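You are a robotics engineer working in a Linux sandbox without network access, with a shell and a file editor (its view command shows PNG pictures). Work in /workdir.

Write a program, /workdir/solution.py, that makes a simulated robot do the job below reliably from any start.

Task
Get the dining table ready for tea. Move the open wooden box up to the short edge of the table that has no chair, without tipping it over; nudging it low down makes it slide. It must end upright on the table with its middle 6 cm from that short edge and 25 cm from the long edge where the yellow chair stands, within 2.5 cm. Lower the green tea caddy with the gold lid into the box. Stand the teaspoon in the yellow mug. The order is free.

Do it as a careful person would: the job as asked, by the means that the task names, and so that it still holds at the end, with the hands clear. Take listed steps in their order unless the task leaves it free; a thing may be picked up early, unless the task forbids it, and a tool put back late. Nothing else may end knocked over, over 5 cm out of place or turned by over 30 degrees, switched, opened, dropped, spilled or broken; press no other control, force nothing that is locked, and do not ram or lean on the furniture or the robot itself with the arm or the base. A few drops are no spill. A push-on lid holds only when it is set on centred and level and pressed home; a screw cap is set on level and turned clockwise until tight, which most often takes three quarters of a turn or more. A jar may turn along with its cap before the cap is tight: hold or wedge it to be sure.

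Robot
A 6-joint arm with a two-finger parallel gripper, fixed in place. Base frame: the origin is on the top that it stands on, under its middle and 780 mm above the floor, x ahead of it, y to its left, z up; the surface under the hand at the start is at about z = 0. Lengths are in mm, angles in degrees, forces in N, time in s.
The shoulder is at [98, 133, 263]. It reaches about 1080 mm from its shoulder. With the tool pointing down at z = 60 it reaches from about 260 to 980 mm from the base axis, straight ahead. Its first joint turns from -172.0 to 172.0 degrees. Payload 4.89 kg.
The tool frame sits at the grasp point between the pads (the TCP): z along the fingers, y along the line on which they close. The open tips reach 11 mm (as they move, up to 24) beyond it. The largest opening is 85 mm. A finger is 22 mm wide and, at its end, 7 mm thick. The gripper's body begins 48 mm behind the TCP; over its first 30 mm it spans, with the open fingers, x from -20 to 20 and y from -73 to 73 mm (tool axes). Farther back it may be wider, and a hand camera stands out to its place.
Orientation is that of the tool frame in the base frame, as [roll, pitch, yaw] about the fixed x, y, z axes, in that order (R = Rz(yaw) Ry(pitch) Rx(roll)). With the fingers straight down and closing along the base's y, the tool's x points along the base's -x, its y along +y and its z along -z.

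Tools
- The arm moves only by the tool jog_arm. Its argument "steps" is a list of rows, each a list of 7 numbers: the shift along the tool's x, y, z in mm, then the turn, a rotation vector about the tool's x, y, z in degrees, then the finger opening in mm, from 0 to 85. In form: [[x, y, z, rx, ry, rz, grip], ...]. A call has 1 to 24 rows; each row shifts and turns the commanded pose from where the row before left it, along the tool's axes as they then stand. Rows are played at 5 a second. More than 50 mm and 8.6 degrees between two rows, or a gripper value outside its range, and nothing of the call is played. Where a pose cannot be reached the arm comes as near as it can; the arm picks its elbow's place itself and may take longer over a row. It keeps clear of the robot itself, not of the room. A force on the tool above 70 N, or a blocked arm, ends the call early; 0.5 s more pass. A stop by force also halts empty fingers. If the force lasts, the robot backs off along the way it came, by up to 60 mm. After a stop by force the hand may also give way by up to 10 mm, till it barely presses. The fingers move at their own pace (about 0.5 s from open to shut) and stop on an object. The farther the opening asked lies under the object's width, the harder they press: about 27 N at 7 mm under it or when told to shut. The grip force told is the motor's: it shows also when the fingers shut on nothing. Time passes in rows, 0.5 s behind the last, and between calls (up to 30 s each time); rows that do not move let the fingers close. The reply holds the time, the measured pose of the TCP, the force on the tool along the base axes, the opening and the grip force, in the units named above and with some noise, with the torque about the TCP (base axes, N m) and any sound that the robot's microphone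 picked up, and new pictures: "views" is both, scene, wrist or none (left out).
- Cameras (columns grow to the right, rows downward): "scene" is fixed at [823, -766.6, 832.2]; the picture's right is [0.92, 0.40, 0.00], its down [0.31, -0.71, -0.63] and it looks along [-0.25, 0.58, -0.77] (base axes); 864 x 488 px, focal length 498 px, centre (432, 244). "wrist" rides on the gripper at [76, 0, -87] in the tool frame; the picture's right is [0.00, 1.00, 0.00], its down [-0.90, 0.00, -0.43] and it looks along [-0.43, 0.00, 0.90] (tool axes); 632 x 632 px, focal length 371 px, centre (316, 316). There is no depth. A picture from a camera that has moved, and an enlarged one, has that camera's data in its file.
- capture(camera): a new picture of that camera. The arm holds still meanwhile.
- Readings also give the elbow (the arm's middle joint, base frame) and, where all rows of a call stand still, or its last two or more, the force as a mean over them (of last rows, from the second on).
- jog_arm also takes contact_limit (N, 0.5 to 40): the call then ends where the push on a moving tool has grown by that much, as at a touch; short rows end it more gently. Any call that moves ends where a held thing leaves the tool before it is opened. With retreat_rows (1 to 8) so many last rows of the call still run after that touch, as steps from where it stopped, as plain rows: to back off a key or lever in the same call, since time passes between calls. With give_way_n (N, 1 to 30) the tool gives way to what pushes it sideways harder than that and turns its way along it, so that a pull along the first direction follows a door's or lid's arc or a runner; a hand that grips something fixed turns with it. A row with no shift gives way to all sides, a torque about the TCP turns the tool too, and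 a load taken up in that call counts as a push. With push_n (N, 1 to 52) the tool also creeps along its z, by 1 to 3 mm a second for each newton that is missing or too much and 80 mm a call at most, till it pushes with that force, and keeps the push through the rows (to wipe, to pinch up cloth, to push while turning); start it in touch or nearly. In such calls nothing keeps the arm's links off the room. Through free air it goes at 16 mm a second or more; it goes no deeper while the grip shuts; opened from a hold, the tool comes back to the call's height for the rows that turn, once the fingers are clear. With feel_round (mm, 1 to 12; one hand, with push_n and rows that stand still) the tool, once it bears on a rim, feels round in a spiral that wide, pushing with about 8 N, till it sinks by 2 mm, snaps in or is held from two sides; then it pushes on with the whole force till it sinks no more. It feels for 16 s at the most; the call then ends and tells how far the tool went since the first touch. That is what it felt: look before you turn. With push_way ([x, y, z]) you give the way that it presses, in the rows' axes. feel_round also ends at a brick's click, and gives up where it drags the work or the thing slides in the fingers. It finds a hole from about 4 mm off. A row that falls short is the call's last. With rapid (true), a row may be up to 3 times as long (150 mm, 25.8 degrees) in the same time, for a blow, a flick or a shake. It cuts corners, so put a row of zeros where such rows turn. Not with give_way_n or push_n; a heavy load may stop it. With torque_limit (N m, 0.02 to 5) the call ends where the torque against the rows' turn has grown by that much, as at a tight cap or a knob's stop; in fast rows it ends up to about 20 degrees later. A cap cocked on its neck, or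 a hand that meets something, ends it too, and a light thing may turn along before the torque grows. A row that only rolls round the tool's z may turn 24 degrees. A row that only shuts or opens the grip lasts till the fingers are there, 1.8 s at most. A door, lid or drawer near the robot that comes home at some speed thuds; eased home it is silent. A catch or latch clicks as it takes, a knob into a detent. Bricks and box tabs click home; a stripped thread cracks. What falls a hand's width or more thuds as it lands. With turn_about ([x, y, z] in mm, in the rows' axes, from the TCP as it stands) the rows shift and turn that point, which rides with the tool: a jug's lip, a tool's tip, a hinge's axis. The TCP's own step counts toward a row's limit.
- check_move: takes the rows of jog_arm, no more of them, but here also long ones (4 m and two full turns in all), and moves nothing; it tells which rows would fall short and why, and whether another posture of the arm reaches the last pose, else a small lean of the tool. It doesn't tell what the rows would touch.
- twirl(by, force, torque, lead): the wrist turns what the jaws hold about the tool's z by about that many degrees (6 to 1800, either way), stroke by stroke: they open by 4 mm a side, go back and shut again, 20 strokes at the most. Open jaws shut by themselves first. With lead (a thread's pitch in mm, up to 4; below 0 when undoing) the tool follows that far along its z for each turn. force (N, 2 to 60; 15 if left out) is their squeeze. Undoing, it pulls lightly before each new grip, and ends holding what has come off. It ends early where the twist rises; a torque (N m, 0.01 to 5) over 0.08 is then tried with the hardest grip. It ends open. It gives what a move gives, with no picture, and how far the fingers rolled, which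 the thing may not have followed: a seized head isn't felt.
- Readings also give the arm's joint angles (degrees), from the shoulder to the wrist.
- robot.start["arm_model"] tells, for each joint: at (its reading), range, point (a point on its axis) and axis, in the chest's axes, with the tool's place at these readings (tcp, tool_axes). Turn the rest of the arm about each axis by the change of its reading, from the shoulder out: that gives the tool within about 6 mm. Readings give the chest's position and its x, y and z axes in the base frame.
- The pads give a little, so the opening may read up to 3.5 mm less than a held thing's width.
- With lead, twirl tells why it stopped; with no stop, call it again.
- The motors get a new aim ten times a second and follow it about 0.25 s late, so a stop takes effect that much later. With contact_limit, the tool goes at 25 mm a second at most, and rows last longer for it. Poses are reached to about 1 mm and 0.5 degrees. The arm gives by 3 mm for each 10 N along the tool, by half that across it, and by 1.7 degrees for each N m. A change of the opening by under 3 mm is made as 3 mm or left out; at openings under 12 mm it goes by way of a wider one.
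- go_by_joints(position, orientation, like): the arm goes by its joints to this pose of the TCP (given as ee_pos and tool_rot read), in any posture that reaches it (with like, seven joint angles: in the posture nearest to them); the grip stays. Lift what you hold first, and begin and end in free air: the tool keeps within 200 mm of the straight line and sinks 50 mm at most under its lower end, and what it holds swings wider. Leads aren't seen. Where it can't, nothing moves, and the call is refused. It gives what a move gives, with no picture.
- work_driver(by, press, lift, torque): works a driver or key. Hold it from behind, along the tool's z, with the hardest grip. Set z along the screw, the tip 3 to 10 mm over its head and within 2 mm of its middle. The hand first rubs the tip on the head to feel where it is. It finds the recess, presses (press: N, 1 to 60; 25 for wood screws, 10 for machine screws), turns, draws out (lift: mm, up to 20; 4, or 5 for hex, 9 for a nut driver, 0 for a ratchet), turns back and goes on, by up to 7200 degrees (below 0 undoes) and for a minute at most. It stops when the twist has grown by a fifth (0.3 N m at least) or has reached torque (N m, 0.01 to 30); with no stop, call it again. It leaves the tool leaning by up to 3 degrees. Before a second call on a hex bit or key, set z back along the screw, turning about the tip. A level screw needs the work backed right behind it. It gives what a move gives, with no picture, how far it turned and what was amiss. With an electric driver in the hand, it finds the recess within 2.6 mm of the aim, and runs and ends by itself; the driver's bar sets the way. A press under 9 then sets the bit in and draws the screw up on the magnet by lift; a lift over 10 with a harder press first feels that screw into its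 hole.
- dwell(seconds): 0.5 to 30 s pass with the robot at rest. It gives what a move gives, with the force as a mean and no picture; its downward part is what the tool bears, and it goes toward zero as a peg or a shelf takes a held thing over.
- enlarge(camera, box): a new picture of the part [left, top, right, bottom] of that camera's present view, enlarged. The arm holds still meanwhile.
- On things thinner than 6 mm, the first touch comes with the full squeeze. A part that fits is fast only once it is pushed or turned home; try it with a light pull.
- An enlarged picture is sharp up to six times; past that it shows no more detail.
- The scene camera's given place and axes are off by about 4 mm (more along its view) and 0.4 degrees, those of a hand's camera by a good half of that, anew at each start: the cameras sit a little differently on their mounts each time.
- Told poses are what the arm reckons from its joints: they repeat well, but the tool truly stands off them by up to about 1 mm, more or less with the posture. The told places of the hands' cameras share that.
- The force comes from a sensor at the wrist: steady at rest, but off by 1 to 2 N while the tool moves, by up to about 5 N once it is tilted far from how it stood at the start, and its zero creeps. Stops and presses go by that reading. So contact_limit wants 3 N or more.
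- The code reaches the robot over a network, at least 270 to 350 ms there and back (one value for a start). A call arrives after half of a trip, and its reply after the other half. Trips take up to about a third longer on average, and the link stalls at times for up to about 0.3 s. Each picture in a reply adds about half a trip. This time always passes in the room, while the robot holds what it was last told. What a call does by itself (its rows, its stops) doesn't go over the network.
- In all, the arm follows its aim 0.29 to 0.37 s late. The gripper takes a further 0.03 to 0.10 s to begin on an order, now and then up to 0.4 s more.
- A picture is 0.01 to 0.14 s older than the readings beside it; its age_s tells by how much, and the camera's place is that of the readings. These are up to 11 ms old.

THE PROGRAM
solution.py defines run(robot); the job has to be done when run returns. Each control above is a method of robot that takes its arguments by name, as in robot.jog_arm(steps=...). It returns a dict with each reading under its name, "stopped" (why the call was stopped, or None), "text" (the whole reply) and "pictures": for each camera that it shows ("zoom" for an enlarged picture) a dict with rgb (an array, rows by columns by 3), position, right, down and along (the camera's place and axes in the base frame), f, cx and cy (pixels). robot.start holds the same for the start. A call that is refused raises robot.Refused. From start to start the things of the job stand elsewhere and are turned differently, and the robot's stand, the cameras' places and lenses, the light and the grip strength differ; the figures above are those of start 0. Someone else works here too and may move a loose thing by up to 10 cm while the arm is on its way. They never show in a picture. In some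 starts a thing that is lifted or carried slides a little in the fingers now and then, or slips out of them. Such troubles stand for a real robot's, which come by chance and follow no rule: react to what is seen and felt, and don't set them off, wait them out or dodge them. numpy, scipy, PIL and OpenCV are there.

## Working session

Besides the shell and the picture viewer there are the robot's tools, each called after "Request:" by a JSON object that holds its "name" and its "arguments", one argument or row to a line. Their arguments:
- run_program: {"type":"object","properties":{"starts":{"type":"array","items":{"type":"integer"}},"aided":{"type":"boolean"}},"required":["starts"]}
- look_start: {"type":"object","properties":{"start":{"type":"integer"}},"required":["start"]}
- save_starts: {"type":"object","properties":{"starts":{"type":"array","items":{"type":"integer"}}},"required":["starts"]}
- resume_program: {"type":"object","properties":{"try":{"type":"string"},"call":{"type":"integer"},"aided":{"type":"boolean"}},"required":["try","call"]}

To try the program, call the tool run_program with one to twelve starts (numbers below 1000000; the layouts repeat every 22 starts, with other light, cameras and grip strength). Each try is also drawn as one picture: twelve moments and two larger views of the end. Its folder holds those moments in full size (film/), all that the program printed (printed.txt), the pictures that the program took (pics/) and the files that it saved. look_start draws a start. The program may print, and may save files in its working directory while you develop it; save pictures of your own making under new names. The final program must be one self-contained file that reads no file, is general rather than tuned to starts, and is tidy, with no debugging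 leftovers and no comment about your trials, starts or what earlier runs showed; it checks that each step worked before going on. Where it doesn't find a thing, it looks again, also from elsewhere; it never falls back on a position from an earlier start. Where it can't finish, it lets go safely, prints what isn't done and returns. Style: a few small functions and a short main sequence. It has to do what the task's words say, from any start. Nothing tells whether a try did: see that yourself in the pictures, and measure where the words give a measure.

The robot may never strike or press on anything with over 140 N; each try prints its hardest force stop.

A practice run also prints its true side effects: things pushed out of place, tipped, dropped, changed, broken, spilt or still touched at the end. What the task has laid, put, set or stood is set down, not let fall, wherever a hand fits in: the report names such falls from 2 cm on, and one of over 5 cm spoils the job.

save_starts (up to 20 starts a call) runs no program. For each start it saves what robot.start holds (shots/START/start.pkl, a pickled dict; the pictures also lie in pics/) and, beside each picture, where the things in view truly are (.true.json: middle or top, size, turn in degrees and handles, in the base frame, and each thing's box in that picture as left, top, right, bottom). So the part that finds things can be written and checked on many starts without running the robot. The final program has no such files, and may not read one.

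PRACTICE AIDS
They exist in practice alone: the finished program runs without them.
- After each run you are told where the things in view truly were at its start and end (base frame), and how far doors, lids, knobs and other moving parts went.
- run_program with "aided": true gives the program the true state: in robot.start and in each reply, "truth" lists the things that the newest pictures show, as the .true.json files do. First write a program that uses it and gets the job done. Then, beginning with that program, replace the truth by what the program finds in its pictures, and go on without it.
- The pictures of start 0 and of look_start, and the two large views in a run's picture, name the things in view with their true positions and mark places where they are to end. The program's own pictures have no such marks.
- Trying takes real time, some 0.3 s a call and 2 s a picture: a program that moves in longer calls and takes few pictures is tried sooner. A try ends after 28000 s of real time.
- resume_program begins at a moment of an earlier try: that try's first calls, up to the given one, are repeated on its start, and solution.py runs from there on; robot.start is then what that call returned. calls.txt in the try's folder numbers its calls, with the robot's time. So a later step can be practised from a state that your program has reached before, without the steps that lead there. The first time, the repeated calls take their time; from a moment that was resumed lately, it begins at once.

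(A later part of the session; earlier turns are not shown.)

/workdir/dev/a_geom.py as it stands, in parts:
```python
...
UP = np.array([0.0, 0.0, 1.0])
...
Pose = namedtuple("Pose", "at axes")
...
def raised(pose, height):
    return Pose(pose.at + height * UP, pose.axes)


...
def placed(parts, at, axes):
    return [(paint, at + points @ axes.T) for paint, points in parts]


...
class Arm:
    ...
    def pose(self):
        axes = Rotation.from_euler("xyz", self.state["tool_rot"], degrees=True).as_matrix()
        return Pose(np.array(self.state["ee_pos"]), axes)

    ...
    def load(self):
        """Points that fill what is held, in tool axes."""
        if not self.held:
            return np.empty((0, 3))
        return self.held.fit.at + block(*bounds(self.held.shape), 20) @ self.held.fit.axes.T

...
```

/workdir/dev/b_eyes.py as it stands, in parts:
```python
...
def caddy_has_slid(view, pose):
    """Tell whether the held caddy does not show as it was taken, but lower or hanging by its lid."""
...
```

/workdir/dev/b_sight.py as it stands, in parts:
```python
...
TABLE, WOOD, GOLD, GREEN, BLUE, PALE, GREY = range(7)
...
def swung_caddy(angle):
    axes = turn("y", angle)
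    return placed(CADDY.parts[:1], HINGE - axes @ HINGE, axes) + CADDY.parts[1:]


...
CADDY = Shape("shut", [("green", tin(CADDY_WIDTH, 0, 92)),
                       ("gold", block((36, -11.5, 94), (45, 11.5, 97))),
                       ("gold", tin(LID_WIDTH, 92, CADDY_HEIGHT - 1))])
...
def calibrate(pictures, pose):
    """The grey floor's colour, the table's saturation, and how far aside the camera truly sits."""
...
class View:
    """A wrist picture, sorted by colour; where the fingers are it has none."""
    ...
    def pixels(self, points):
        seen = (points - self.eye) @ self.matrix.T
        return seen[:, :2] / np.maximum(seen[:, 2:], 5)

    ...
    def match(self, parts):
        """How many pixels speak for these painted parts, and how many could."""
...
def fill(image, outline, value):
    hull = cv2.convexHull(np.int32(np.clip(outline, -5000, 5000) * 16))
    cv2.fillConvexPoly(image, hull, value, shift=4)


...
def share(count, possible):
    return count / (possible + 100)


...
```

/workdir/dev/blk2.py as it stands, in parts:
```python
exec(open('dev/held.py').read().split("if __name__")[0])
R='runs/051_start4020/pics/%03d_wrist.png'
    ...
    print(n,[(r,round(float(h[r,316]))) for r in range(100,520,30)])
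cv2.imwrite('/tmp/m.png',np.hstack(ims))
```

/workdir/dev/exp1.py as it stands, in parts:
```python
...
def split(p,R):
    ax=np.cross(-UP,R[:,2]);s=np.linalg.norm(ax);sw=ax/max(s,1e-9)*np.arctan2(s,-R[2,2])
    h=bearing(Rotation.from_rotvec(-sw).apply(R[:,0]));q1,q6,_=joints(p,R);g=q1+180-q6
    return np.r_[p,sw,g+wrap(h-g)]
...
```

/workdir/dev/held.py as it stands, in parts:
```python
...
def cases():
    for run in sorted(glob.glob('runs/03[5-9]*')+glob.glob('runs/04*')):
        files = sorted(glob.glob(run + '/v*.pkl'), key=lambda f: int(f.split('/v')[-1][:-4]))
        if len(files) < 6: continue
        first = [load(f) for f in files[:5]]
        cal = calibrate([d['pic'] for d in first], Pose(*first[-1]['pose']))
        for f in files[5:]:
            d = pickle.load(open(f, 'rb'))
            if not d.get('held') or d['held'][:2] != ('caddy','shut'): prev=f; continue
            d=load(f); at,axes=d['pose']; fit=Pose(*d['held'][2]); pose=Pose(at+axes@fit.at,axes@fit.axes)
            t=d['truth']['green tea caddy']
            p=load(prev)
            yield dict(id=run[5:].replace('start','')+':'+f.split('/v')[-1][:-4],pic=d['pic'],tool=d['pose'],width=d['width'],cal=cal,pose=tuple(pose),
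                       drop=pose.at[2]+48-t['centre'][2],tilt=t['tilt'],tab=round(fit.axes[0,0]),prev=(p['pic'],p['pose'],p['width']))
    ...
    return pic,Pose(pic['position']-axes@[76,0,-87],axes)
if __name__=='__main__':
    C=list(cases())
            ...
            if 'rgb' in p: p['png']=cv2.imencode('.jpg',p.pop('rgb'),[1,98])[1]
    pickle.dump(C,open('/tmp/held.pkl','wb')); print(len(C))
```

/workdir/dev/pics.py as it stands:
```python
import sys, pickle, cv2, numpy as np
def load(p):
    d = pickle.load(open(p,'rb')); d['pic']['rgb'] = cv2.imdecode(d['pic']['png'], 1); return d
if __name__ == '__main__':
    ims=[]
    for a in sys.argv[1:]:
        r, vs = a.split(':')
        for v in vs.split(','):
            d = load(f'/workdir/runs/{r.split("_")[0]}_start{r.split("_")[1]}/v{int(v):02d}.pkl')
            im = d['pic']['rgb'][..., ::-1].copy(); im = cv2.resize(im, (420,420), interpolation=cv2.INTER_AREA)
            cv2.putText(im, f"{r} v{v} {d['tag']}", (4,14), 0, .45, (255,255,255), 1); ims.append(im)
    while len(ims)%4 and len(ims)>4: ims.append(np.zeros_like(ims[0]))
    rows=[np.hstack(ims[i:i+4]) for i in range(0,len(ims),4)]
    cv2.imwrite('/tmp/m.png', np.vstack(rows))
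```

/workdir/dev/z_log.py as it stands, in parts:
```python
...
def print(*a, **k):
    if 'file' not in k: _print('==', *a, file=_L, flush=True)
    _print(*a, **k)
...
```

Request:
{"name": "run_program", "arguments": {
  "starts": [4020,226,230,235,237,240,241,234,224,220,231,225],
  "aided": true
}}

```text
start 4020: the program ran to its end; ended at 882 s after 367 calls; force stops 0; side effects: none; picture: runs/053_start4020/film.png
truly, at the start (base frame, mm): wooden tea box middle [616.0, -400.0, 43.0], turned -45.0 degrees; dining table top [293.0, 4.0, 0.0], turned -47.0 degrees; green tea caddy middle [264.0, -613.0, 48.0], turned -159.0 degrees; teaspoon middle [551.0, -212.0, 6.0], turned 32.0 degrees; yellow mug middle [812.0, -133.0, 46.0], turned -45.0 degrees; green tea caddy lid middle [263.0, -613.0, 100.0], turned to -0.0 degrees (shut 0.0, open 110.0)
truly, at the end (base frame, mm): wooden tea box middle [570.0, -624.0, 43.0], turned -47.0 degrees; dining table top [293.0, 4.0, 0.0], turned -47.0 degrees; green tea caddy middle [571.0, -624.0, 54.0], turned -137.0 degrees; yellow mug middle [812.0, -133.0, 46.0], turned -45.0 degrees; green tea caddy lid middle [570.0, -623.0, 106.0], turned to -0.0 degrees (shut 0.0, open 110.0)
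truly, parts that move: green tea caddy lid turns from 0 (shut) to 110 (open) degrees: -0 at the start, -0 to 0.9 on the way, -0 at the end
Trouble: the spoon slipped out of the fingers.
Trouble: the spoon slipped out of the fingers.
Trouble: the arm fell short of its aim.
Trouble: the arm fell short of its aim.
Trouble: there is no room to push the box.
Trouble: the arm fell short of its aim.
Trouble: the arm fell short of its aim.
Trouble: the arm fell short of its aim.
Trouble: the arm fell short of its aim.
The table is ready for tea.

start 226: the program ran to its end; ended at 220 s after 93 calls; force stops 0; side effects: none; picture: runs/053_start226/film.png
truly, at the start (base frame, mm): wooden tea box middle [493.0, -579.0, 43.0], turned -45.0 degrees; dining table top [364.0, 4.0, 0.0], turned -47.0 degrees; green tea caddy middle [310.0, -589.0, 48.0], turned 150.0 degrees; teaspoon middle [729.0, -425.0, 6.0], turned 94.0 degrees; yellow mug middle [883.0, -133.0, 46.0], turned -45.0 degrees; green tea caddy lid middle [311.0, -588.0, 100.0], turned to -0.0 degrees (shut 0.0, open 110.0)
truly, at the end (base frame, mm): wooden tea box middle [640.0, -624.0, 43.0], turned -47.0 degrees; dining table top [364.0, 4.0, 0.0], turned -47.0 degrees; green tea caddy middle [640.0, -624.0, 54.0], turned -137.0 degrees; teaspoon middle [888.0, -122.0, 65.0], turned 85.0 degrees; yellow mug middle [883.0, -133.0, 46.0], turned -45.0 degrees; green tea caddy lid middle [639.0, -624.0, 106.0], turned to -0.0 degrees (shut 0.0, open 110.0)
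truly, parts that move: green tea caddy lid turns from 0 (shut) to 110 (open) degrees: -0 at the start, -0 to -0 on the way, -0 at the end
The table is ready for tea.

start 230: the program ran to its end; ended at 213 s after 93 calls; force stops 0; side effects: none; picture: runs/053_start230/film.png
truly, at the start (base frame, mm): wooden tea box middle [687.0, -481.0, 43.0], turned -45.0 degrees; dining table top [329.0, 39.0, 0.0], turned -46.0 degrees; green tea caddy middle [306.0, -540.0, 48.0], turned 70.0 degrees; teaspoon middle [701.0, -275.0, 6.0], turned 103.0 degrees; yellow mug middle [848.0, -98.0, 46.0], turned -45.0 degrees
truly, at the end (base frame, mm): wooden tea box middle [605.0, -588.0, 43.0], turned -47.0 degrees; dining table top [329.0, 39.0, 0.0], turned -46.0 degrees; green tea caddy middle [604.0, -593.0, 54.0], turned 43.0 degrees; yellow mug middle [848.0, -98.0, 46.0], turned -45.0 degrees; green tea caddy lid middle [605.0, -594.0, 106.0], turned to -0.0 degrees (shut 0.0, open 110.0)
truly, parts that move: green tea caddy lid turns from 0 (shut) to 110 (open) degrees: -0 at the start, -0 to -0 on the way, -0 at the end
The table is ready for tea.

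start 235: the program ran to its end; ended at 2890 s after 1069 calls; force stops 0; side effects: none; picture: runs/053_start235/film.png
truly, at the start (base frame, mm): wooden tea box middle [539.0, -153.0, 43.0], turned -45.0 degrees; dining table top [329.0, 110.0, 0.0], turned -47.0 degrees; green tea caddy middle [291.0, -472.0, 48.0], turned -76.0 degrees; teaspoon middle [853.0, -306.0, 6.0], turned -49.0 degrees; yellow mug middle [848.0, -27.0, 46.0], turned -45.0 degrees; green tea caddy lid middle [291.0, -473.0, 100.0], turned to -0.0 degrees (shut 0.0, open 110.0)
truly, at the end (base frame, mm): wooden tea box middle [539.0, -153.0, 43.0], turned -45.0 degrees; dining table top [329.0, 110.0, 0.0], turned -47.0 degrees; green tea caddy middle [496.0, -339.0, 37.0], turned -78.0 degrees; teaspoon middle [841.0, -16.0, 59.0], turned 89.0 degrees; yellow mug middle [848.0, -27.0, 46.0], turned -45.0 degrees; green tea caddy lid middle [547.0, -328.0, 39.0], turned to 0.0 degrees (shut 0.0, open 110.0); coaster middle [298.0, 90.0, 4.0], turned -45.0 degrees
truly, parts that move: green tea caddy lid turns from 0 (shut) to 110 (open) degrees: -0 at the start, -0 to 42 on the way, 0 at the end
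Trouble: the caddy has slid in the fingers.
Trouble: the caddy has slid in the fingers.
Trouble: the caddy has slid in the fingers.
Trouble: the caddy slipped out of the fingers.
Trouble: there is no room to push the box.
Trouble: there is no room to push the box.
Trouble: there is no room to take the fallen caddy.
Trouble: the way to the caddy is blocked.
Trouble: there is no room to take the fallen caddy.
Trouble: the way to the caddy is blocked.
Trouble: there is no room to take the fallen caddy.
Trouble: the way to the caddy is blocked.
Trouble: there is no room to take the fallen caddy.
Trouble: the way to the caddy is blocked.
Trouble: there is no room to push the box.
Trouble: there is no room to push the box.
Trouble: there is no room to take the fallen caddy.
Trouble: the way to the caddy is blocked.
Trouble: there is no room to take the fallen caddy.
Trouble: the way to the caddy is blocked.
Trouble: there is no room to take the fallen caddy.
Trouble: the way to the caddy is blocked.
Trouble: there is no room to take the fallen caddy.
Trouble: the way to the caddy is blocked.
Trouble: there is no room to push the box.
Trouble: there is no room to push the box.
Trouble: there is no room to take the fallen caddy.
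Trouble: the way to the caddy is blocked.
Trouble: there is no room to take the fallen caddy.
Trouble: the way to the caddy is blocked.
Trouble: there is no room to take the fallen caddy.
Trouble: the way to the caddy is blocked.
Trouble: there is no room to take the fallen caddy.
Trouble: the way to the caddy is blocked.
Trouble: there is no room to push the box.
Trouble: there is no room to push the box.
Not done: lower the caddy into the box; move the box to the table's edge

start 237: the program ran to its end; ended at 444 s after 184 calls; force stops 0; side effects: none; picture: runs/053_start237/film.png
truly, at the start (base frame, mm): wooden tea box middle [745.0, -408.0, 43.0], turned -45.0 degrees; dining table top [293.0, 74.0, 0.0], turned -46.0 degrees; green tea caddy middle [293.0, -566.0, 48.0], turned -118.0 degrees; teaspoon middle [512.0, -219.0, 6.0], turned 149.0 degrees; yellow mug middle [812.0, -62.0, 46.0], turned -45.0 degrees
truly, at the end (base frame, mm): wooden tea box middle [571.0, -548.0, 43.0], turned -47.0 degrees; dining table top [293.0, 74.0, 0.0], turned -46.0 degrees; green tea caddy middle [572.0, -546.0, 54.0], turned -137.0 degrees; teaspoon middle [816.0, -51.0, 65.0], turned 68.0 degrees; yellow mug middle [812.0, -62.0, 46.0], turned -45.0 degrees; green tea caddy lid middle [571.0, -545.0, 106.0], turned to -0.0 degrees (shut 0.0, open 110.0)
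truly, parts that move: green tea caddy lid turns from 0 (shut) to 110 (open) degrees: -0 at the start, -0 to 0.1 on the way, -0 at the end
Trouble: the spoon slipped out of the fingers.
Trouble: the caddy slipped out of the fingers.
The table is ready for tea.

start 240: the program ran to its end; ended at 222 s after 86 calls; force stops 0; side effects: none; picture: runs/053_start240/film.png
truly, at the start (base frame, mm): wooden tea box middle [517.0, -256.0, 43.0], turned -45.0 degrees; dining table top [329.0, 39.0, 0.0], turned -46.0 degrees; green tea caddy middle [395.0, -663.0, 48.0], turned -132.0 degrees; teaspoon middle [827.0, -303.0, 6.0], turned -6.0 degrees; yellow mug middle [848.0, -98.0, 46.0], turned -45.0 degrees
truly, at the end (base frame, mm): wooden tea box middle [603.0, -583.0, 43.0], turned -47.0 degrees; dining table top [329.0, 39.0, 0.0], turned -46.0 degrees; green tea caddy middle [604.0, -579.0, 54.0], turned -137.0 degrees; yellow mug middle [848.0, -98.0, 46.0], turned -45.0 degrees; green tea caddy lid middle [604.0, -579.0, 106.0], turned to -0.0 degrees (shut 0.0, open 110.0)
truly, parts that move: green tea caddy lid turns from 0 (shut) to 110 (open) degrees: -0 at the start, -0 to -0 on the way, -0 at the end
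The table is ready for tea.

start 241: the program ran to its end; ended at 309 s after 130 calls; force stops 0; side effects: none; picture: runs/053_start241/film.png
truly, at the start (base frame, mm): wooden tea box middle [857.0, -435.0, 43.0], turned -45.0 degrees; dining table top [399.0, 39.0, 0.0], turned -46.0 degrees; green tea caddy middle [362.0, -570.0, 48.0], turned -121.0 degrees; teaspoon middle [762.0, -260.0, 6.0], turned 101.0 degrees; yellow mug middle [918.0, -98.0, 46.0], turned -45.0 degrees; green tea caddy lid middle [361.0, -570.0, 100.0], turned to -0.0 degrees (shut 0.0, open 110.0)
truly, at the end (base frame, mm): wooden tea box middle [679.0, -589.0, 43.0], turned -46.0 degrees; dining table top [399.0, 39.0, 0.0], turned -46.0 degrees; green tea caddy middle [680.0, -591.0, 54.0], turned -136.0 degrees; teaspoon middle [923.0, -85.0, 65.0], turned 84.0 degrees; yellow mug middle [918.0, -98.0, 46.0], turned -45.0 degrees; green tea caddy lid middle [679.0, -591.0, 106.0], turned to -0.0 degrees (shut 0.0, open 110.0)
truly, parts that move: green tea caddy lid turns from 0 (shut) to 110 (open) degrees: -0 at the start, -0 to 1.3 on the way, -0 at the end
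Trouble: the spoon slipped out of the fingers.
Trouble: there is no room to lower the caddy into the box.
The table is ready for tea.

start 234: the program ran to its end; ended at 206 s after 85 calls; force stops 0; side effects: none; picture: runs/053_start234/film.png
truly, at the start (base frame, mm): wooden tea box middle [536.0, -387.0, 43.0], turned -45.0 degrees; dining table top [364.0, 4.0, 0.0], turned -47.0 degrees; green tea caddy middle [490.0, -712.0, 48.0], turned -88.0 degrees; teaspoon middle [638.0, -122.0, 6.0], turned 59.0 degrees; yellow mug middle [883.0, -133.0, 46.0], turned -45.0 degrees; green tea caddy lid middle [489.0, -712.0, 100.0], turned to -0.0 degrees (shut 0.0, open 110.0)
truly, at the end (base frame, mm): wooden tea box middle [638.0, -619.0, 43.0], turned -47.0 degrees; dining table top [364.0, 4.0, 0.0], turned -47.0 degrees; green tea caddy middle [640.0, -616.0, 54.0], turned -137.0 degrees; green tea caddy lid middle [639.0, -615.0, 106.0], turned to -0.0 degrees (shut 0.0, open 110.0)
truly, parts that move: green tea caddy lid turns from 0 (shut) to 110 (open) degrees: -0 at the start, -0 to -0 on the way, -0 at the end
The table is ready for tea.

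start 224: the program ran to its end; ended at 209 s after 91 calls; force stops 0; side effects: none; picture: runs/053_start224/film.png
truly, at the start (base frame, mm): wooden tea box middle [619.0, -409.0, 43.0], turned -45.0 degrees; dining table top [329.0, 39.0, 0.0], turned -47.0 degrees; green tea caddy middle [360.0, -572.0, 48.0], turned -145.0 degrees; teaspoon middle [883.0, -324.0, 6.0], turned -114.0 degrees; yellow mug middle [848.0, -98.0, 46.0], turned -45.0 degrees; green tea caddy lid middle [359.0, -572.0, 100.0], turned to -0.0 degrees (shut 0.0, open 110.0)
truly, at the end (base frame, mm): wooden tea box middle [606.0, -585.0, 43.0], turned -46.0 degrees; dining table top [329.0, 39.0, 0.0], turned -47.0 degrees; green tea caddy middle [604.0, -584.0, 54.0], turned -137.0 degrees; teaspoon middle [850.0, -88.0, 64.0], turned 83.0 degrees; yellow mug middle [848.0, -98.0, 46.0], turned -45.0 degrees; green tea caddy lid middle [603.0, -584.0, 106.0], turned to -0.0 degrees (shut 0.0, open 110.0)
truly, parts that move: green tea caddy lid turns from 0 (shut) to 110 (open) degrees: -0 at the start, -0 to -0 on the way, -0 at the end
The table is ready for tea.

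start 220: the program ran to its end; ended at 975 s after 386 calls; force stops 0; side effects: none; picture: runs/053_start220/film.png
truly, at the start (base frame, mm): wooden tea box middle [588.0, -522.0, 43.0], turned -45.0 degrees; dining table top [329.0, 39.0, 0.0], turned -47.0 degrees; green tea caddy middle [473.0, -334.0, 48.0], turned 128.0 degrees; teaspoon middle [839.0, -362.0, 6.0], turned 162.0 degrees; yellow mug middle [848.0, -98.0, 46.0], turned -45.0 degrees; green tea caddy lid middle [473.0, -334.0, 100.0], turned to -0.0 degrees (shut 0.0, open 110.0)
truly, at the end (base frame, mm): wooden tea box middle [608.0, -582.0, 43.0], turned -47.0 degrees; dining table top [329.0, 39.0, 0.0], turned -47.0 degrees; green tea caddy middle [607.0, -582.0, 54.0], turned 43.0 degrees; teaspoon middle [852.0, -85.0, 64.0], turned 84.0 degrees; yellow mug middle [848.0, -98.0, 46.0], turned -45.0 degrees; green tea caddy lid middle [608.0, -582.0, 106.0], turned to -0.0 degrees (shut 0.0, open 110.0)
truly, parts that move: green tea caddy lid turns from 0 (shut) to 110 (open) degrees: -0 at the start, -0 to 1.2 on the way, -0 at the end
Trouble: the caddy has slid in the fingers.
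Trouble: the caddy has slid in the fingers.
Trouble: the caddy has slid in the fingers.
Trouble: the caddy has slid in the fingers.
Trouble: the caddy has slid in the fingers.
Trouble: the caddy has slid in the fingers.
Trouble: the caddy has slid in the fingers.
The table is ready for tea.

start 231: the program ran to its end; ended at 2017 s after 791 calls; force stops 0; side effects: none; picture: runs/053_start231/film.png
truly, at the start (base frame, mm): wooden tea box middle [649.0, -273.0, 43.0], turned -45.0 degrees; dining table top [364.0, 74.0, 0.0], turned -47.0 degrees; green tea caddy middle [456.0, -292.0, 48.0], turned 116.0 degrees; teaspoon middle [793.0, -385.0, 6.0], turned -127.0 degrees; yellow mug middle [883.0, -63.0, 46.0], turned -45.0 degrees; green tea caddy lid middle [457.0, -292.0, 100.0], turned to -0.0 degrees (shut 0.0, open 110.0); coaster middle [333.0, 54.0, 4.0], turned -45.0 degrees
truly, at the end (base frame, mm): wooden tea box middle [638.0, -544.0, 43.0], turned -47.0 degrees; dining table top [364.0, 74.0, 0.0], turned -47.0 degrees; green tea caddy middle [478.0, -341.0, 48.0], turned 117.0 degrees; teaspoon middle [894.0, -50.0, 68.0], turned 79.0 degrees; yellow mug middle [883.0, -63.0, 46.0], turned -45.0 degrees
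truly, parts that move: green tea caddy lid turns from 0 (shut) to 110 (open) degrees: -0 at the start, -0 to 60.2 on the way, 36.3 at the end
Trouble: the spoon slipped out of the fingers.
Trouble: the spoon slipped out of the fingers.
Trouble: the caddy has slid in the fingers.
Trouble: the caddy has slid in the fingers.
Trouble: the caddy has slid in the fingers.
Trouble: the caddy has slid in the fingers.
Trouble: the caddy has slid in the fingers.
Trouble: the caddy has slid in the fingers.
Trouble: the caddy has slid in the fingers.
Trouble: the caddy has slid in the fingers.
Trouble: the caddy has slid in the fingers.
Trouble: the caddy has slid in the fingers.
Trouble: the caddy has slid in the fingers.
Trouble: the caddy has slid in the fingers.
Trouble: the caddy has slid in the fingers.
Trouble: the caddy has slid in the fingers.
Trouble: the caddy has slid in the fingers.
Trouble: the caddy is not where it was.
Trouble: the caddy is not where it was.
Not done: lower the caddy into the box

start 225: the program ran to its end; ended at 259 s after 109 calls; force stops 0; side effects: none; picture: runs/053_start225/film.png
truly, at the start (base frame, mm): wooden tea box middle [503.0, -295.0, 43.0], turned -45.0 degrees; dining table top [329.0, 110.0, 0.0], turned -46.0 degrees; green tea caddy middle [416.0, -566.0, 48.0], turned 75.0 degrees; teaspoon middle [762.0, -290.0, 6.0], turned 144.0 degrees; yellow mug middle [848.0, -27.0, 46.0], turned -45.0 degrees; coaster middle [298.0, 90.0, 4.0], turned -45.0 degrees
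truly, at the end (base frame, mm): wooden tea box middle [607.0, -517.0, 43.0], turned -46.0 degrees; dining table top [329.0, 110.0, 0.0], turned -46.0 degrees; green tea caddy middle [607.0, -512.0, 54.0], turned 43.0 degrees; teaspoon middle [850.0, -12.0, 64.0], turned 69.0 degrees; yellow mug middle [848.0, -27.0, 46.0], turned -45.0 degrees; green tea caddy lid middle [607.0, -513.0, 106.0], turned to -0.0 degrees (shut 0.0, open 110.0)
truly, parts that move: green tea caddy lid turns from 0 (shut) to 110 (open) degrees: -0 at the start, -0 to 0.2 on the way, -0 at the end
The table is ready for tea.
```

```bash
cd /workdir && cat > dev/held8.py <<'E'
exec(open('dev/held.py').read().split("if __name__")[0].replace("glob.glob('runs/03[5-9]*')+glob.glob('runs/04*')","glob.glob('runs/053*')"))
C=list(cases()); ims=[]
for c in C:
    v=View(c['pic'],Pose(*c['tool']),c['width'],c['cal']); pose=Pose(*c['pose'])
    if pose.at[2]<85: continue
    here, lower = (v.match(placed(CADDY.parts, *raised(pose, -drop))) for drop in (0, 30))
    swung = max(v.match(placed(swung_caddy(angle), *pose))[0] for angle in (12, 30))
    lid = placed(CADDY.parts, *pose)[-1][1]
    rear = v.match([("gold", lid), ("any", lid - 20 * UP)])
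    s=caddy_has_slid(v,pose)
    if s or c['drop']>8: print(c['id'],round(c['drop']),c['tilt'],c['tab'],'here',round(share(*here),2),'lower',round(share(*lower),2),'sw',round(swung-here[0]),'rear',round(share(*rear),2),s)
    if s and sum(i[0][:7]==c['id'][:7] for i in ims)<4:
        im=c['pic']['rgb'][...,::-1].copy()
        for _,p in placed(CADDY.parts,*pose): cv2.polylines(im,[cv2.convexHull(np.int32(v.pixels(p)))],True,(255,0,255),1)
        im=cv2.resize(im[150:632,40:592],(340,296),interpolation=cv2.INTER_AREA); cv2.putText(im,f"{c['id']} d{c['drop']:.0f} t{c['tilt']}",(4,14),0,.5,(255,255,255),1); ims.append((c['id'],im))
ims=[i[1] for i in ims]
while len(ims)%4: ims.append(ims[0]*0)
cv2.imwrite('/tmp/m.png',np.vstack([np.hstack(ims[i:i+4]) for i in range(0,len(ims),4)]))
old=pickle.load(open('/tmp/held.pkl','rb'))
for c in C:
    for p in (c['pic'],c['prev'][0]):
        if 'rgb' in p: p['png']=cv2.imencode('.jpg',p.pop('rgb'),[1,98])[1]
pickle.dump([o for o in old if not o['id'].startswith('053')]+C,open('/tmp/held.pkl','wb'))
E
python dev/held8.py; grep -h "lift" runs/053*/log.txt | awk '!s[$0]++' | cut -c1-100 | grep -v "m\([0-9]*\) to .* m\1$" | head -40
```

```text
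053_220:16 2 0 1 here 0.53 lower 0.45 sw -2797 rear -0.16 True
053_220:28 3 1 1 here 0.53 lower 0.44 sw -2308 rear -0.07 True
053_220:40 1 0 1 here 0.51 lower 0.44 sw -2502 rear -0.11 True
053_220:52 16 1 1 here 0.46 lower 0.42 sw -782 rear -0.39 True
053_220:74 1 0 1 here 0.52 lower 0.44 sw -2706 rear -0.13 True
053_220:86 2 0 1 here 0.53 lower 0.45 sw -2852 rear -0.11 True
053_220:98 1 0 1 here 0.52 lower 0.45 sw -2622 rear -0.14 True
053_231:34 1 0 -1 here 0.5 lower 0.43 sw -10992 rear -0.29 True
053_231:46 3 0 -1 here 0.47 lower 0.42 sw -12397 rear -0.47 True
053_231:58 3 0 -1 here 0.46 lower 0.42 sw -12436 rear -0.44 True
053_231:70 2 0 -1 here 0.43 lower 0.41 sw -12278 rear -0.45 True
053_231:92 1 0 -1 here 0.48 lower 0.44 sw -11867 rear -0.39 True
053_231:104 2 0 -1 here 0.48 lower 0.44 sw -11672 rear -0.35 True
053_231:116 45 34 -1 here 0.56 lower 0.72 sw -1853 rear -0.95 True
053_231:128 43 35 -1 here 0.58 lower 0.71 sw -1838 rear -0.94 True
053_231:143 1 0 -1 here 0.43 lower 0.4 sw -12286 rear -0.38 True
053_231:155 3 0 -1 here 0.43 lower 0.42 sw -12347 rear -0.48 True
053_231:167 15 1 -1 here 0.58 lower 0.62 sw -10769 rear -0.92 True
053_231:179 1 0 -1 here 0.51 lower 0.43 sw -11906 rear -0.37 True
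053_231:194 1 0 -1 here 0.44 lower 0.41 sw -11664 rear -0.35 True
053_231:206 1 0 -1 here 0.5 lower 0.44 sw -11315 rear -0.34 True
053_231:218 71 27 -1 here 0.25 lower 0.47 sw -3371 rear -0.93 True
053_235:19 50 41 -1 here 0.48 lower 0.81 sw 19353 rear -0.85 True
053_235:31 53 35 1 here 0.23 lower 0.39 sw 8815 rear -0.43 True
053_235:43 33 0 1 here 0.57 lower 0.61 sw 64 rear -0.4 True
    lift spoon from [ 853. -321.   27.] m77 to [ 753. -271.   67.] m182
    lift caddy from [ 474. -335.   72.] m328 to [ 474. -334.   86.] m329
    lift caddy from [ 434. -376.   72.] m276 to [ 434. -376.   86.] m275
    lift caddy from [ 450. -365.   72.] m294 to [ 450. -364.   86.] m295
    lift caddy from [ 478. -345.   72.] m318 to [ 478. -344.   86.] m319
    lift spoon from [ 841. -305.   27.] m98 to [ 791. -255.   66.] m169
    lift caddy from [ 367. -624.   74.] m59 to [ 368. -424.   85.] m197
    lift spoon from [ 873. -232.   27.] m79 to [ 773. -181.   67.] m185
    lift caddy from [ 420. -564.   73.] m83 to [ 420. -513.   86.] m118
    lift spoon from [ 760. -459.   27.] m94 to [ 709. -359.   67.] m201
    lift caddy from [ 312. -592.   73.] m40 to [ 362. -392.   85.] m214
    lift caddy from [ 307. -545.   73.] m72 to [ 406. -445.   86.] m213
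    lift spoon from [ 857. -201.   26.] m158 to [656.  -2.  65.] m326
    lift caddy from [ 391. -336.   71.] m221 to [ 391. -336.   85.] m222
    lift caddy from [ 407. -354.   72.] m221 to [ 406. -354.   86.] m220
    lift caddy from [ 456. -341.   72.] m265 to [ 456. -340.   86.] m266
    lift caddy from [ 492. -713.   73.] m86 to [ 442. -563.   86.] m152
    lift spoon from [ 869. -256.   26.] m61 to [ 720. -256.   66.] m164
    lift caddy from [ 290. -474.   72.] m59 to [ 390. -374.   87.] m200
    lift caddy from [ 402. -359.   71.] m219 to [ 402. -359.   86.] m220
    lift caddy from [ 294. -567.   72.] m42 to [ 394. -416.   86.] m219
    lift caddy from [ 583. -504.   64.] m81 to [ 483. -353.  113.] m259
    lift spoon from [ 824. -351.   26.] m74 to [ 724. -300.   66.] m180
    lift caddy from [ 396. -665.   72.] m49 to [ 397. -464.   86.] m187
    lift spoon from [ 813. -250.   27.] m208 to [ 814. -251.   66.] m207
    lift caddy from [ 360. -572.   73.] m38 to [ 460. -422.   85.] m213
    lift caddy from [ 260. -616.   73.] m42 to [ 360. -516.   85.] m183
    lift spoon from [ 589. -297.   26.] m282 to [ 588. -297.   66.] m283
    lift spoon from [ 572. -290.   26.] m299 to [ 572. -291.   66.] m298
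    lift spoon from [ 570. -290.   26.] m300 to [ 569. -290.   66.] m301
    lift spoon from [ 570. -292.   26.] m300 to [ 570. -292.   67.] m299
```

View /tmp/m.png

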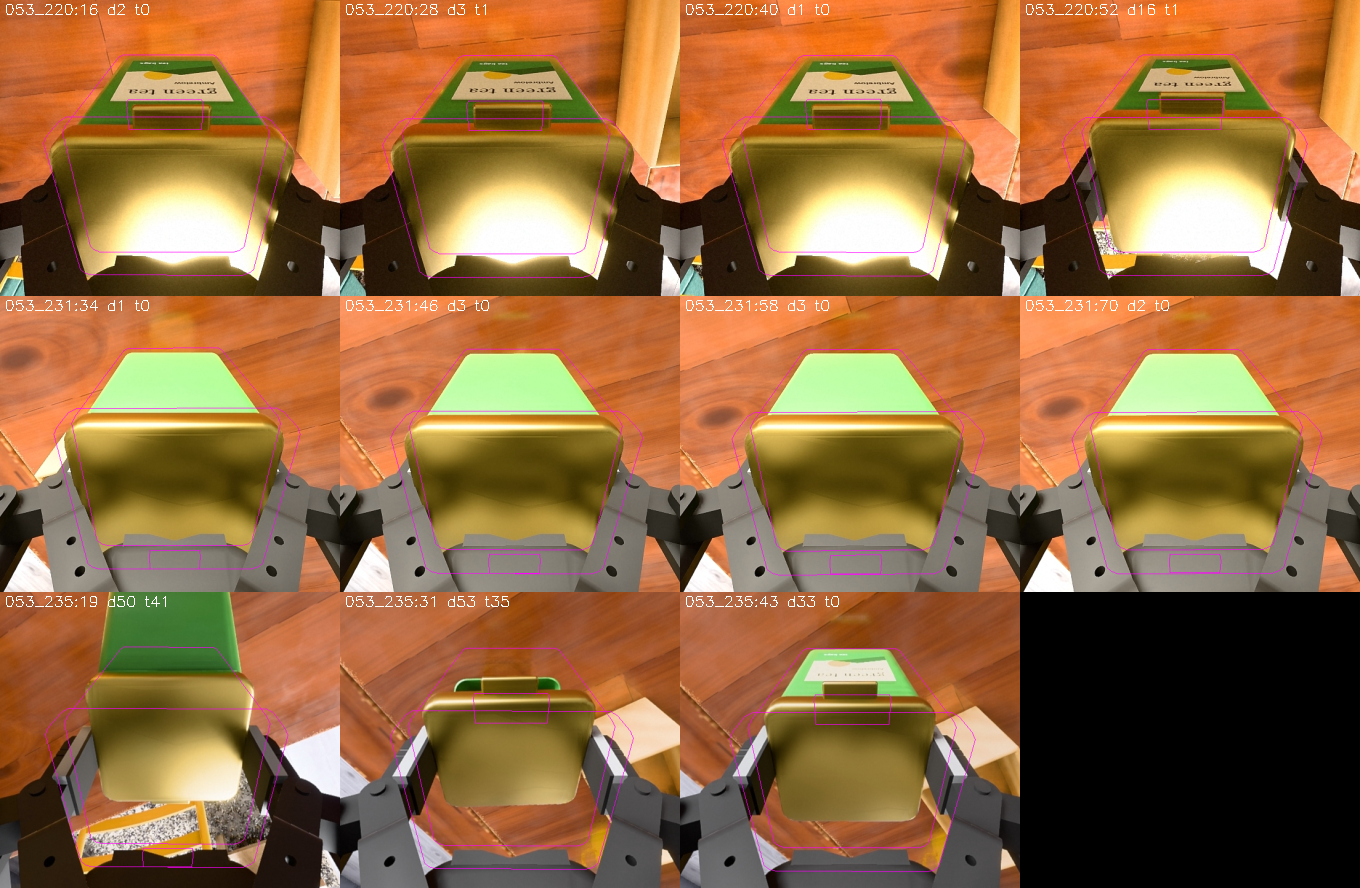

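```bash
cd /workdir && grep -n -A32 "caddy slipped" runs/053_start235/log.txt | cut -c1-150 | grep -v "^.*survey<" | head -50; echo; echo ------; grep -n -B6 -A1 "fell short" runs/053_start4020/log.txt | cut -c1-260 | head -48
```

```text
138:== Trouble: the caddy slipped out of the fingers.
144-    find box [ 535.9 -154.5] 45.0 upright 0.93
145-    find caddy [ 497.3 -338.6] 12.5 fallen 0.59
146-    find mug [830.2 -15.5] -44.1 upright 0.87
147-    find spoon None None
148-v60 inspect mug<persist 493 [861 -16 263] 84.9
149-    find mug [832.9 -15. ] -46.6 upright 0.93
150-    floor_pattern 0.118
151-v61 inspect box<persist 497 [ 564 -163  259] 84.9 [lid [547.0, -328.0, 39.0] yNone tNone]
152-    find box [ 536.7 -154.2] 45.3 upright 0.92
153-== Trouble: there is no room to push the box.
154-== Trouble: there is no room to push the box.
160-    find box [ 535.1 -154.5] -134.9 upright 0.94
161-    find caddy [ 497.3 -338. ] 13.0 fallen 0.6
162-    find mug [830.5 -14.8] -46.3 upright 0.88
163-    find spoon None None
164-v67 inspect mug<persist 539 [862 -12 257] 85.2
165-    find mug [832.9 -15.1] -46.5 upright 0.93
166-    floor_pattern 0.118
167-v68 inspect mug<review 541 [862 -16 260] 85.2
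168-    find mug [833.2 -15.2] -46.7 upright 0.94
169-    floor_pattern 0.125
170-v69 inspect caddy<review 546 [ 522 -357  260] 85.2

------
60-    feel False left [-0.3 -0.1  0.1] F[0.6, 0.0, 0.6] w32.4
61-v26 stayed spoon<persist 176 [ 589 -288   35] 32.4
62-    stayed True [ 573.6 -261. ] 120.6 lying
63-    feel True left [-0.1 -0.3 10.5] F[0.6, 0.2, 1.4] w32.4
64-    lift spoon from [ 589. -288.   26.] m289 to [ 589. -288.   66.] m289
65-   !! out of reach, approached as far as the arm can: row 17 (row 17: the arm would meet the robot's body; short by 8.0 mm and 2.0 degrees) [ 780. -146.  216.] [-170.   72.  101.] [ -4.  51.   0.  83. 149. 162.  70.] aim [ 798. -123.  220.] [ 0.01 -0.99 -0.
66:== Trouble: the arm fell short of its aim.
67-    feel True left [-0.4  0.8  5.2] F[1.4, 0.7, 1.0] w10.3
--
85-    feel False left [-0.2  0.7  0.8] F[0.9, 1.0, 0.2] w32.4
86-v35 stayed spoon<persist 255 [ 588 -290   36] 32.4
87-    stayed True [ 572.4 -264.2] 120.2 lying
88-    feel True left [-0.   0.8 10.7] F[1.2, 0.4, 1.2] w32.4
89-    lift spoon from [ 588. -290.   27.] m288 to [ 588. -290.   66.] m288
90-   !! out of reach, approached as far as the arm can: row 17 (row 17: the arm would meet the robot's body; short by 7.0 mm and 2.0 degrees) [ 778. -144.  216.] [-172.   72.   99.] [ -4.  51.   0.  84. 150. 162.  71.] aim [ 799. -123.  220.] [ 0.01 -0.98 -0.
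91:== Trouble: the arm fell short of its aim.
92-    feel True left [ 1.3 -0.8  4.9] F[0.7, 0.7, 1.3] w10.3
--
152-    feel False left [-0.3  0.1  0.4] F[0.4, 1.0, 0.4] w32.4
153-v62 stayed spoon<persist 440 [ 588 -297   35] 32.4
154-    stayed True [ 574.9 -269.6] 119.5 lying
155-    feel True left [-0.2  0.1 10.7] F[0.6, 0.5, 1.0] w32.4
156-    lift spoon from [ 589. -297.   26.] m282 to [ 588. -297.   66.] m283
157-   !! out of reach, approached as far as the arm can: row 18 (row 18: the arm would meet the robot's body; short by 9.0 mm and 2.0 degrees) [ 779. -146.  216.] [-170.   72.  102.] [ -4.  51.   0.  84. 151. 162.  69.] aim [ 799. -123.  220.] [ 0.01 -0.98 -0
158:== Trouble: the arm fell short of its aim.
159-    feel True left [ 0.   0.7 86.1] F[0.9, 0.8, 0.0] w10.1
--
178-    feel False left [ 0.8  0.5 -0.4] F[1.1, 1.1, 0.8] w31.9
179-v71 stayed spoon<persist 514 [ 572 -290   34] 31.9
180-    stayed True [ 554.7 -264.4] 122.1 lying
181-    feel True left [ 0.8  0.8 10.7] F[1.2, 0.6, 0.8] w31.9
182-    lift spoon from [ 572. -290.   26.] m299 to [ 572. -291.   66.] m298
183-   !! out of reach, approached as far as the arm can: row 17 (row 17: the arm would meet the robot's body; short by 7.0 mm and 2.0 degrees) [ 779. -148.  216.] [-171.   72.  100.] [ -4.  51.   0.  83. 150. 162.  70.] aim [ 799. -124.  220.] [ 0.01 -0.99 -0
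184:== Trouble: the arm fell short of its aim.
185-    feel True left [-0.1  0.5  5.1] F[1.1, 0.8, 1.1] w10.3
--
203-    feel False left [-0.5  0.1 -0.6] F[1.2, 0.3, 0.6] w31.9
204-v80 stayed spoon<persist 596 [ 570 -290   34] 31.9
205-    stayed True [ 554.  -264.3] 121.7 lying
206-    feel True left [-0.4  0.1 10.7] F[1.1, 0.6, 0.8] w31.9
207-    lift spoon from [ 570. -290.   26.] m300 to [ 569. -290.   66.] m301
208-   !! out of reach, approached as far as the arm can: row 17 (row 17: the arm would meet the robot's body; short by 7.0 mm and 2.0 degrees) [ 778. -146.  216.] [-171.   72.  100.] [ -4.  50.   0.  83. 148. 162.  72.] aim [ 799. -124.  220.] [ 0.01 -0.98 -0
209:== Trouble: the arm fell short of its aim.
210-    feel True left [ 2.1 -0.1  4.7] F[1.1, 0.1, 1.1] w10.3
--
228-    feel False left [-0.8  0.   0.1] F[1.4, 1.2, 0.4] w31.9
229-v89 stayed spoon<persist 676 [ 570 -292   35] 31.9
230-    stayed True [ 554.5 -265. ] 121.6 lying
```

```bash
cd /workdir && grep -n -A16 -m1 "no room to take the fallen" runs/053_start235/log.txt | cut -c1-170; grep -n -A8 "way to the caddy is blocked" runs/053_start235/log.txt | head -3 | cut -c1-150
```

```text
178:== Trouble: there is no room to take the fallen caddy.
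179-v73 stayed caddy<persist 566 [ 500 -340  208] 0.0
180-    stayed True [ 499.6 -338.9] 12.9 fallen
181-    feel False left [ 0.3 -0.  -0.1] F[-0.3, 0.0, 0.0] w0.0
182-v74 stayed caddy<persist 573 [ 500 -339  108] 0.0
183-    stayed False [ 499.6 -338.9] 12.9 fallen
184-v75 inspect caddy<persist 581 [ 523 -358  261] 0.0
185-    find caddy [ 507.6 -209.4] 45.0 open 0.45
186-v76 stayed caddy<persist 588 [ 508 -209  277] 0.0
187-    stayed False [ 507.6 -209.4] 45.0 open
188-v77 inspect caddy<persist 594 [ 534 -222  259] 0.0
189-    find caddy [ 499.5 -339.3] 12.2 fallen 0.52
190-v78 stayed caddy<persist 602 [ 501 -340  208] 0.0
191-    stayed True [ 499.5 -339.3] 12.2 fallen
192-    feel False left [-0.5 -1.2  0.6] F[-0.3, 0.2, -0.4] w0.0
193-v79 stayed caddy<persist 609 [ 499 -340  109] 0.0
194-    stayed False [ 499.5 -339.3] 12.2 fallen
212:== Trouble: the way to the caddy is blocked.
213-v88 survey<persist 677 [ 252 -527  520] 85.2
214-v89 survey<persist 681 [ 519 -321  520] 85.2
```

```bash
cd /workdir && cat > dev/show2.py <<'E'
import sys
exec(open('dev/held.py').read().split("if __name__")[0])
run=sys.argv[1]; first=[load(f'runs/{run}/v{n:02d}.pkl') for n in range(1,6)]
cal=calibrate([d['pic'] for d in first],Pose(*first[-1]['pose'])); print(cal)
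pal=np.array([[40,40,200],[120,170,240],[0,230,230],[0,180,0],[220,60,0],[200,255,255],[128,128,128]],np.float32)
top=[];bot=[]
for n in sys.argv[2:]:
    d=load(f'runs/{run}/v{int(n):02d}.pkl'); v=View(d['pic'],Pose(*d['pose']),d['width'],cal); im=d['pic']['rgb'][...,::-1].copy()
    c=np.uint8(np.tensordot(v.colours,pal,(0,0)))
    for L,i in ((top,im),(bot,c)):
        i=cv2.resize(i,(360,360),interpolation=cv2.INTER_AREA); cv2.putText(i,n,(4,14),0,.5,(255,255,255),1); L.append(i)
cv2.imwrite('/tmp/m.png',np.vstack([np.hstack(top),np.hstack(bot)]))
E
python dev/show2.py 053_start235 73 74 75 77
```

```text
(array([1.00185529, 0.9851577 , 1.01298701]), np.float32(0.70105803), np.float64(-0.044674322650169476))
```

View /tmp/m.png

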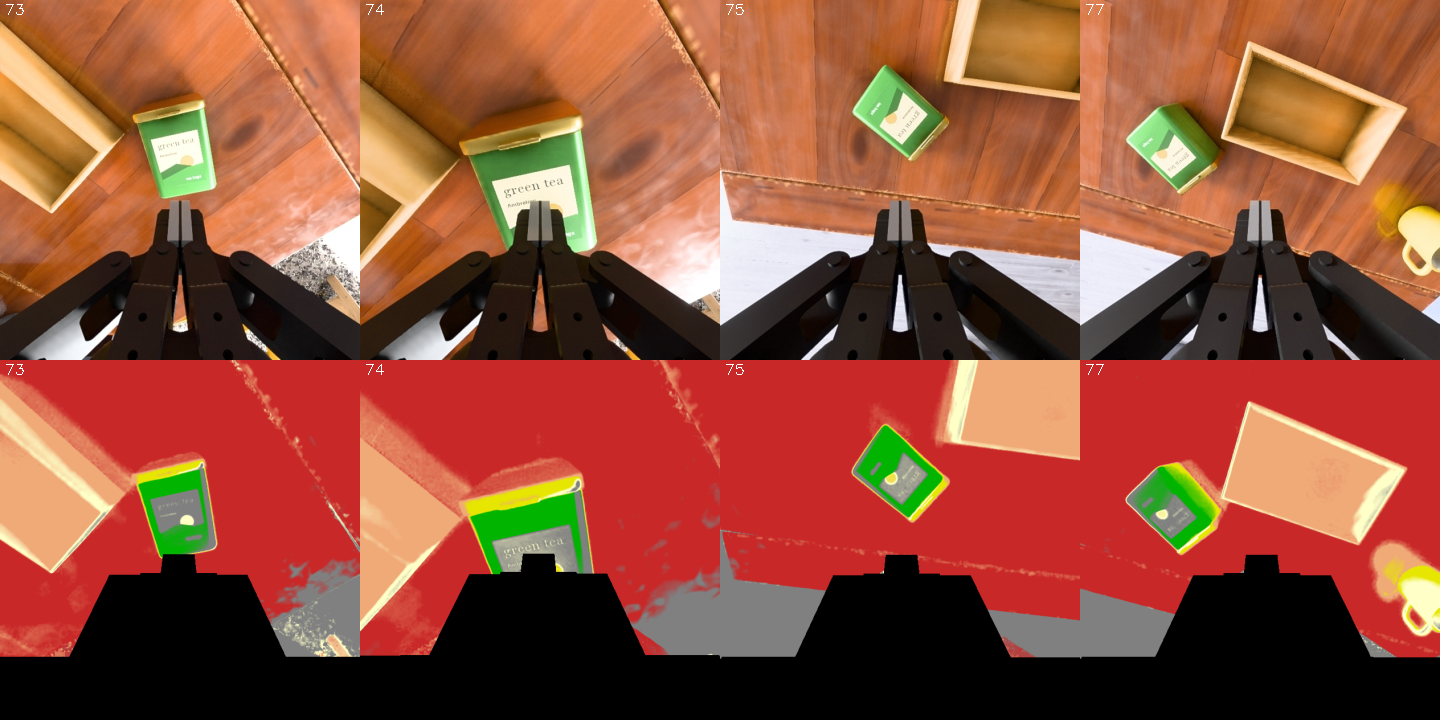

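```bash
cd /workdir && cat > dev/held9.py <<'E'
exec(open('dev/held.py').read().split("if __name__")[0])
C=pickle.load(open('/tmp/held.pkl','rb')); R=[]
D=(0,10,20,30,40,50); A=(0,15,35); X=(-8,-4,0,4,8)
for c in C:
    c['pic']['rgb']=cv2.imdecode(c['pic']['png'],1)
    v=View(c['pic'],Pose(*c['tool']),c['width'],c['cal']); pose=Pose(*c['pose'])
    if pose.at[2]<85: continue
    M=np.array([[[v.match(placed(swung_caddy(a),pose.at+pose.axes@[x,0,-d],pose.axes)) for x in X] for a in A] for d in D])
    R.append((c['id'],c['drop'],c['tilt'],c['tab'],M))
pickle.dump(R,open('/tmp/hyp.pkl','wb'))
E
time python dev/held9.py; cat > dev/held10.py <<'E'
import pickle,numpy as np
R=pickle.load(open('/tmp/hyp.pkl','rb'))
for bar in (0,0.2,0.3,0.4,0.5):
  for xs in ((2,),(0,2,4),(0,1,2,3,4)):
    g=[];b=[]
    for id,drop,tilt,tab,M in R:
        S=(M@[1,-bar])[:,:,xs].max(axis=2); n=M[0,0,2,1]
        ok=S[:2,0].max(); bad=max(S[3:,0].max(),S[2:,2].max(),S[2:,1].max())
        m=(bad-ok)/n
        if drop<12 and tilt<7: g.append((m,id))
        elif drop>25: b.append((m,id))
    g.sort();b.sort()
    print(bar,len(xs),len(g),'good max',[(round(float(m),3),i) for m,i in g[-2:]],len(b),'bad min',[(round(float(m),3),i) for m,i in b[:3]])
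E
python dev/held10.py
```

```text
0 1 145 good max [(-0.069, '053_231:70'), (-0.058, '053_231:155')] 14 bad min [(-0.05, '3005:130'), (-0.029, '3005:135'), (-0.028, '3005:133')]
0 3 145 good max [(-0.031, '053_231:70'), (-0.022, '053_231:155')] 14 bad min [(0.015, '3005:135'), (0.03, '3005:130'), (0.043, '3005:133')]
0 5 145 good max [(-0.031, '053_231:70'), (-0.022, '053_231:155')] 14 bad min [(0.014, '3005:130'), (0.015, '3005:135'), (0.026, '3005:133')]
0.2 1 145 good max [(-0.049, '053_231:70'), (-0.041, '053_231:155')] 14 bad min [(-0.022, '3005:130'), (-0.001, '3005:135'), (0.001, '3005:133')]
0.2 3 145 good max [(-0.016, '053_4020:47'), (-0.01, '053_4020:46')] 14 bad min [(0.035, '3005:130'), (0.041, '3005:135'), (0.043, '3005:133')]
0.2 5 145 good max [(-0.022, '053_231:155'), (-0.016, '053_4020:47')] 14 bad min [(0.026, '3005:130'), (0.028, '3005:135'), (0.038, '3005:133')]
0.3 1 145 good max [(-0.04, '053_231:70'), (-0.033, '053_231:155')] 14 bad min [(-0.007, '3005:130'), (-0.001, '053_231:128'), (0.013, '3005:135')]
0.3 3 145 good max [(0.009, '053_4020:46'), (0.014, '053_4020:47')] 14 bad min [(0.034, '3005:130'), (0.043, '3005:133'), (0.051, '3005:135')]
0.3 5 145 good max [(0.002, '041_104:18'), (0.008, '053_4020:47')] 14 bad min [(0.032, '3005:130'), (0.036, '3005:135'), (0.043, '3005:133')]
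0.4 1 145 good max [(-0.026, '053_220:98'), (-0.024, '053_231:155')] 14 bad min [(0.007, '3005:130'), (0.011, '053_231:128'), (0.028, '3005:135')]
0.4 3 145 good max [(0.034, '041_104:18'), (0.039, '053_4020:47')] 14 bad min [(0.034, '3005:130'), (0.052, '3005:133'), (0.062, '3005:135')]
0.4 5 145 good max [(0.026, '041_104:18'), (0.031, '053_4020:47')] 14 bad min [(0.034, '3005:130'), (0.052, '3005:133'), (0.053, '3005:135')]
0.5 1 145 good max [(-0.002, '053_220:98'), (-0.002, '053_220:40')] 14 bad min [(0.021, '3005:130'), (0.022, '053_231:128'), (0.042, '3005:135')]
0.5 3 145 good max [(0.057, '053_4020:47'), (0.061, '041_104:18')] 14 bad min [(0.042, '3005:130'), (0.063, '3005:133'), (0.079, '3005:135')]
0.5 5 145 good max [(0.05, '041_104:18'), (0.054, '053_4020:47')] 14 bad min [(0.042, '3005:130'), (0.063, '3005:133'), (0.076, '3005:135')]
real	0m36.773s
user	0m35.480s
sys	0m0.595s
```

```bash
cd /workdir && cat > dev/held11.py <<'E'
exec(open('dev/held.py').read().split("if __name__")[0])
C=pickle.load(open('/tmp/held.pkl','rb')); rows=[]; last=None
for c in C:
    c['pic']['rgb']=cv2.imdecode(c['pic']['png'],1); p=c['prev']
    if 'rgb' not in p[0]: p[0]['rgb']=cv2.imdecode(p[0]['png'],1)
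    tool=Pose(*c['tool']); pose=Pose(*c['pose'])
    if pose.at[2]<85 or abs(tool.axes[:,0]@p[1][1][:,0])<0.999 or p[1][0][2]>90: continue
    v=View(c['pic'],tool,c['width'],c['cal']); r=View(p[0],Pose(*p[1]),c['width'],c['cal'])
    m=np.zeros((632,632),np.uint8); fill(m,v.pixels(placed(CADDY.parts,*pose)[-1][1]),1)
    ref=r.colours[GOLD]*m*(v.colours.sum(0)>0)
    kept=(ref*(v.colours[GOLD]+v.colours[PALE])).sum()/ref.sum()
    kept2=np.minimum(ref,v.colours[GOLD]).sum()/ref.sum()
    rows.append((round(float(kept2),2),round(float(kept),2),int(ref.sum()),c['id'],round(c['drop']),c['tilt'],c['tab']))
good=sorted(r for r in rows if r[4]<12 and r[5]<7)
print(len(good)); 
for r in good[:8]: print('g',*r)
print(np.percentile([r[0] for r in good],[10,50,90]))
for r in sorted(rows):
    if r not in good: print(*r)
E
python dev/held11.py
```

```text
81
g 0.88 0.88 28008 040_88:16 1 0 1
g 0.88 0.88 35604 039_78:16 0 0 -1
g 0.88 0.88 43664 041_103:19 1 0 -1
g 0.89 0.89 26238 040_88:28 1 0 1
g 0.89 0.89 42612 053_230:16 2 0 -1
g 0.89 0.89 42750 053_240:17 1 1 1
g 0.9 0.9 26163 037_72:16 1 0 1
g 0.9 0.9 27541 040_94:16 2 0 1
[0.9  0.94 0.99]
0.35 0.58 35369 3005:130 60 30 1
0.39 0.51 38877 039_82:16 67 34 1
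0.67 0.8 35562 053_235:19 50 41 -1
0.7 0.87 34485 041_101:28 45 34 1
0.72 0.74 40324 053_231:218 71 27 -1
0.73 0.74 39844 053_235:31 53 35 1
0.81 0.92 30931 041_110:16 33 38 1
0.88 0.94 26834 053_220:52 16 1 1
0.91 0.93 39355 053_235:43 33 0 1
0.92 0.92 44410 041_105:16 40 40 1
0.92 0.93 40438 053_231:128 43 35 -1
0.93 0.93 39781 053_231:116 45 34 -1
0.95 0.95 43040 040_98:25 30 38 -1
0.97 0.97 39768 053_231:167 15 1 -1
```

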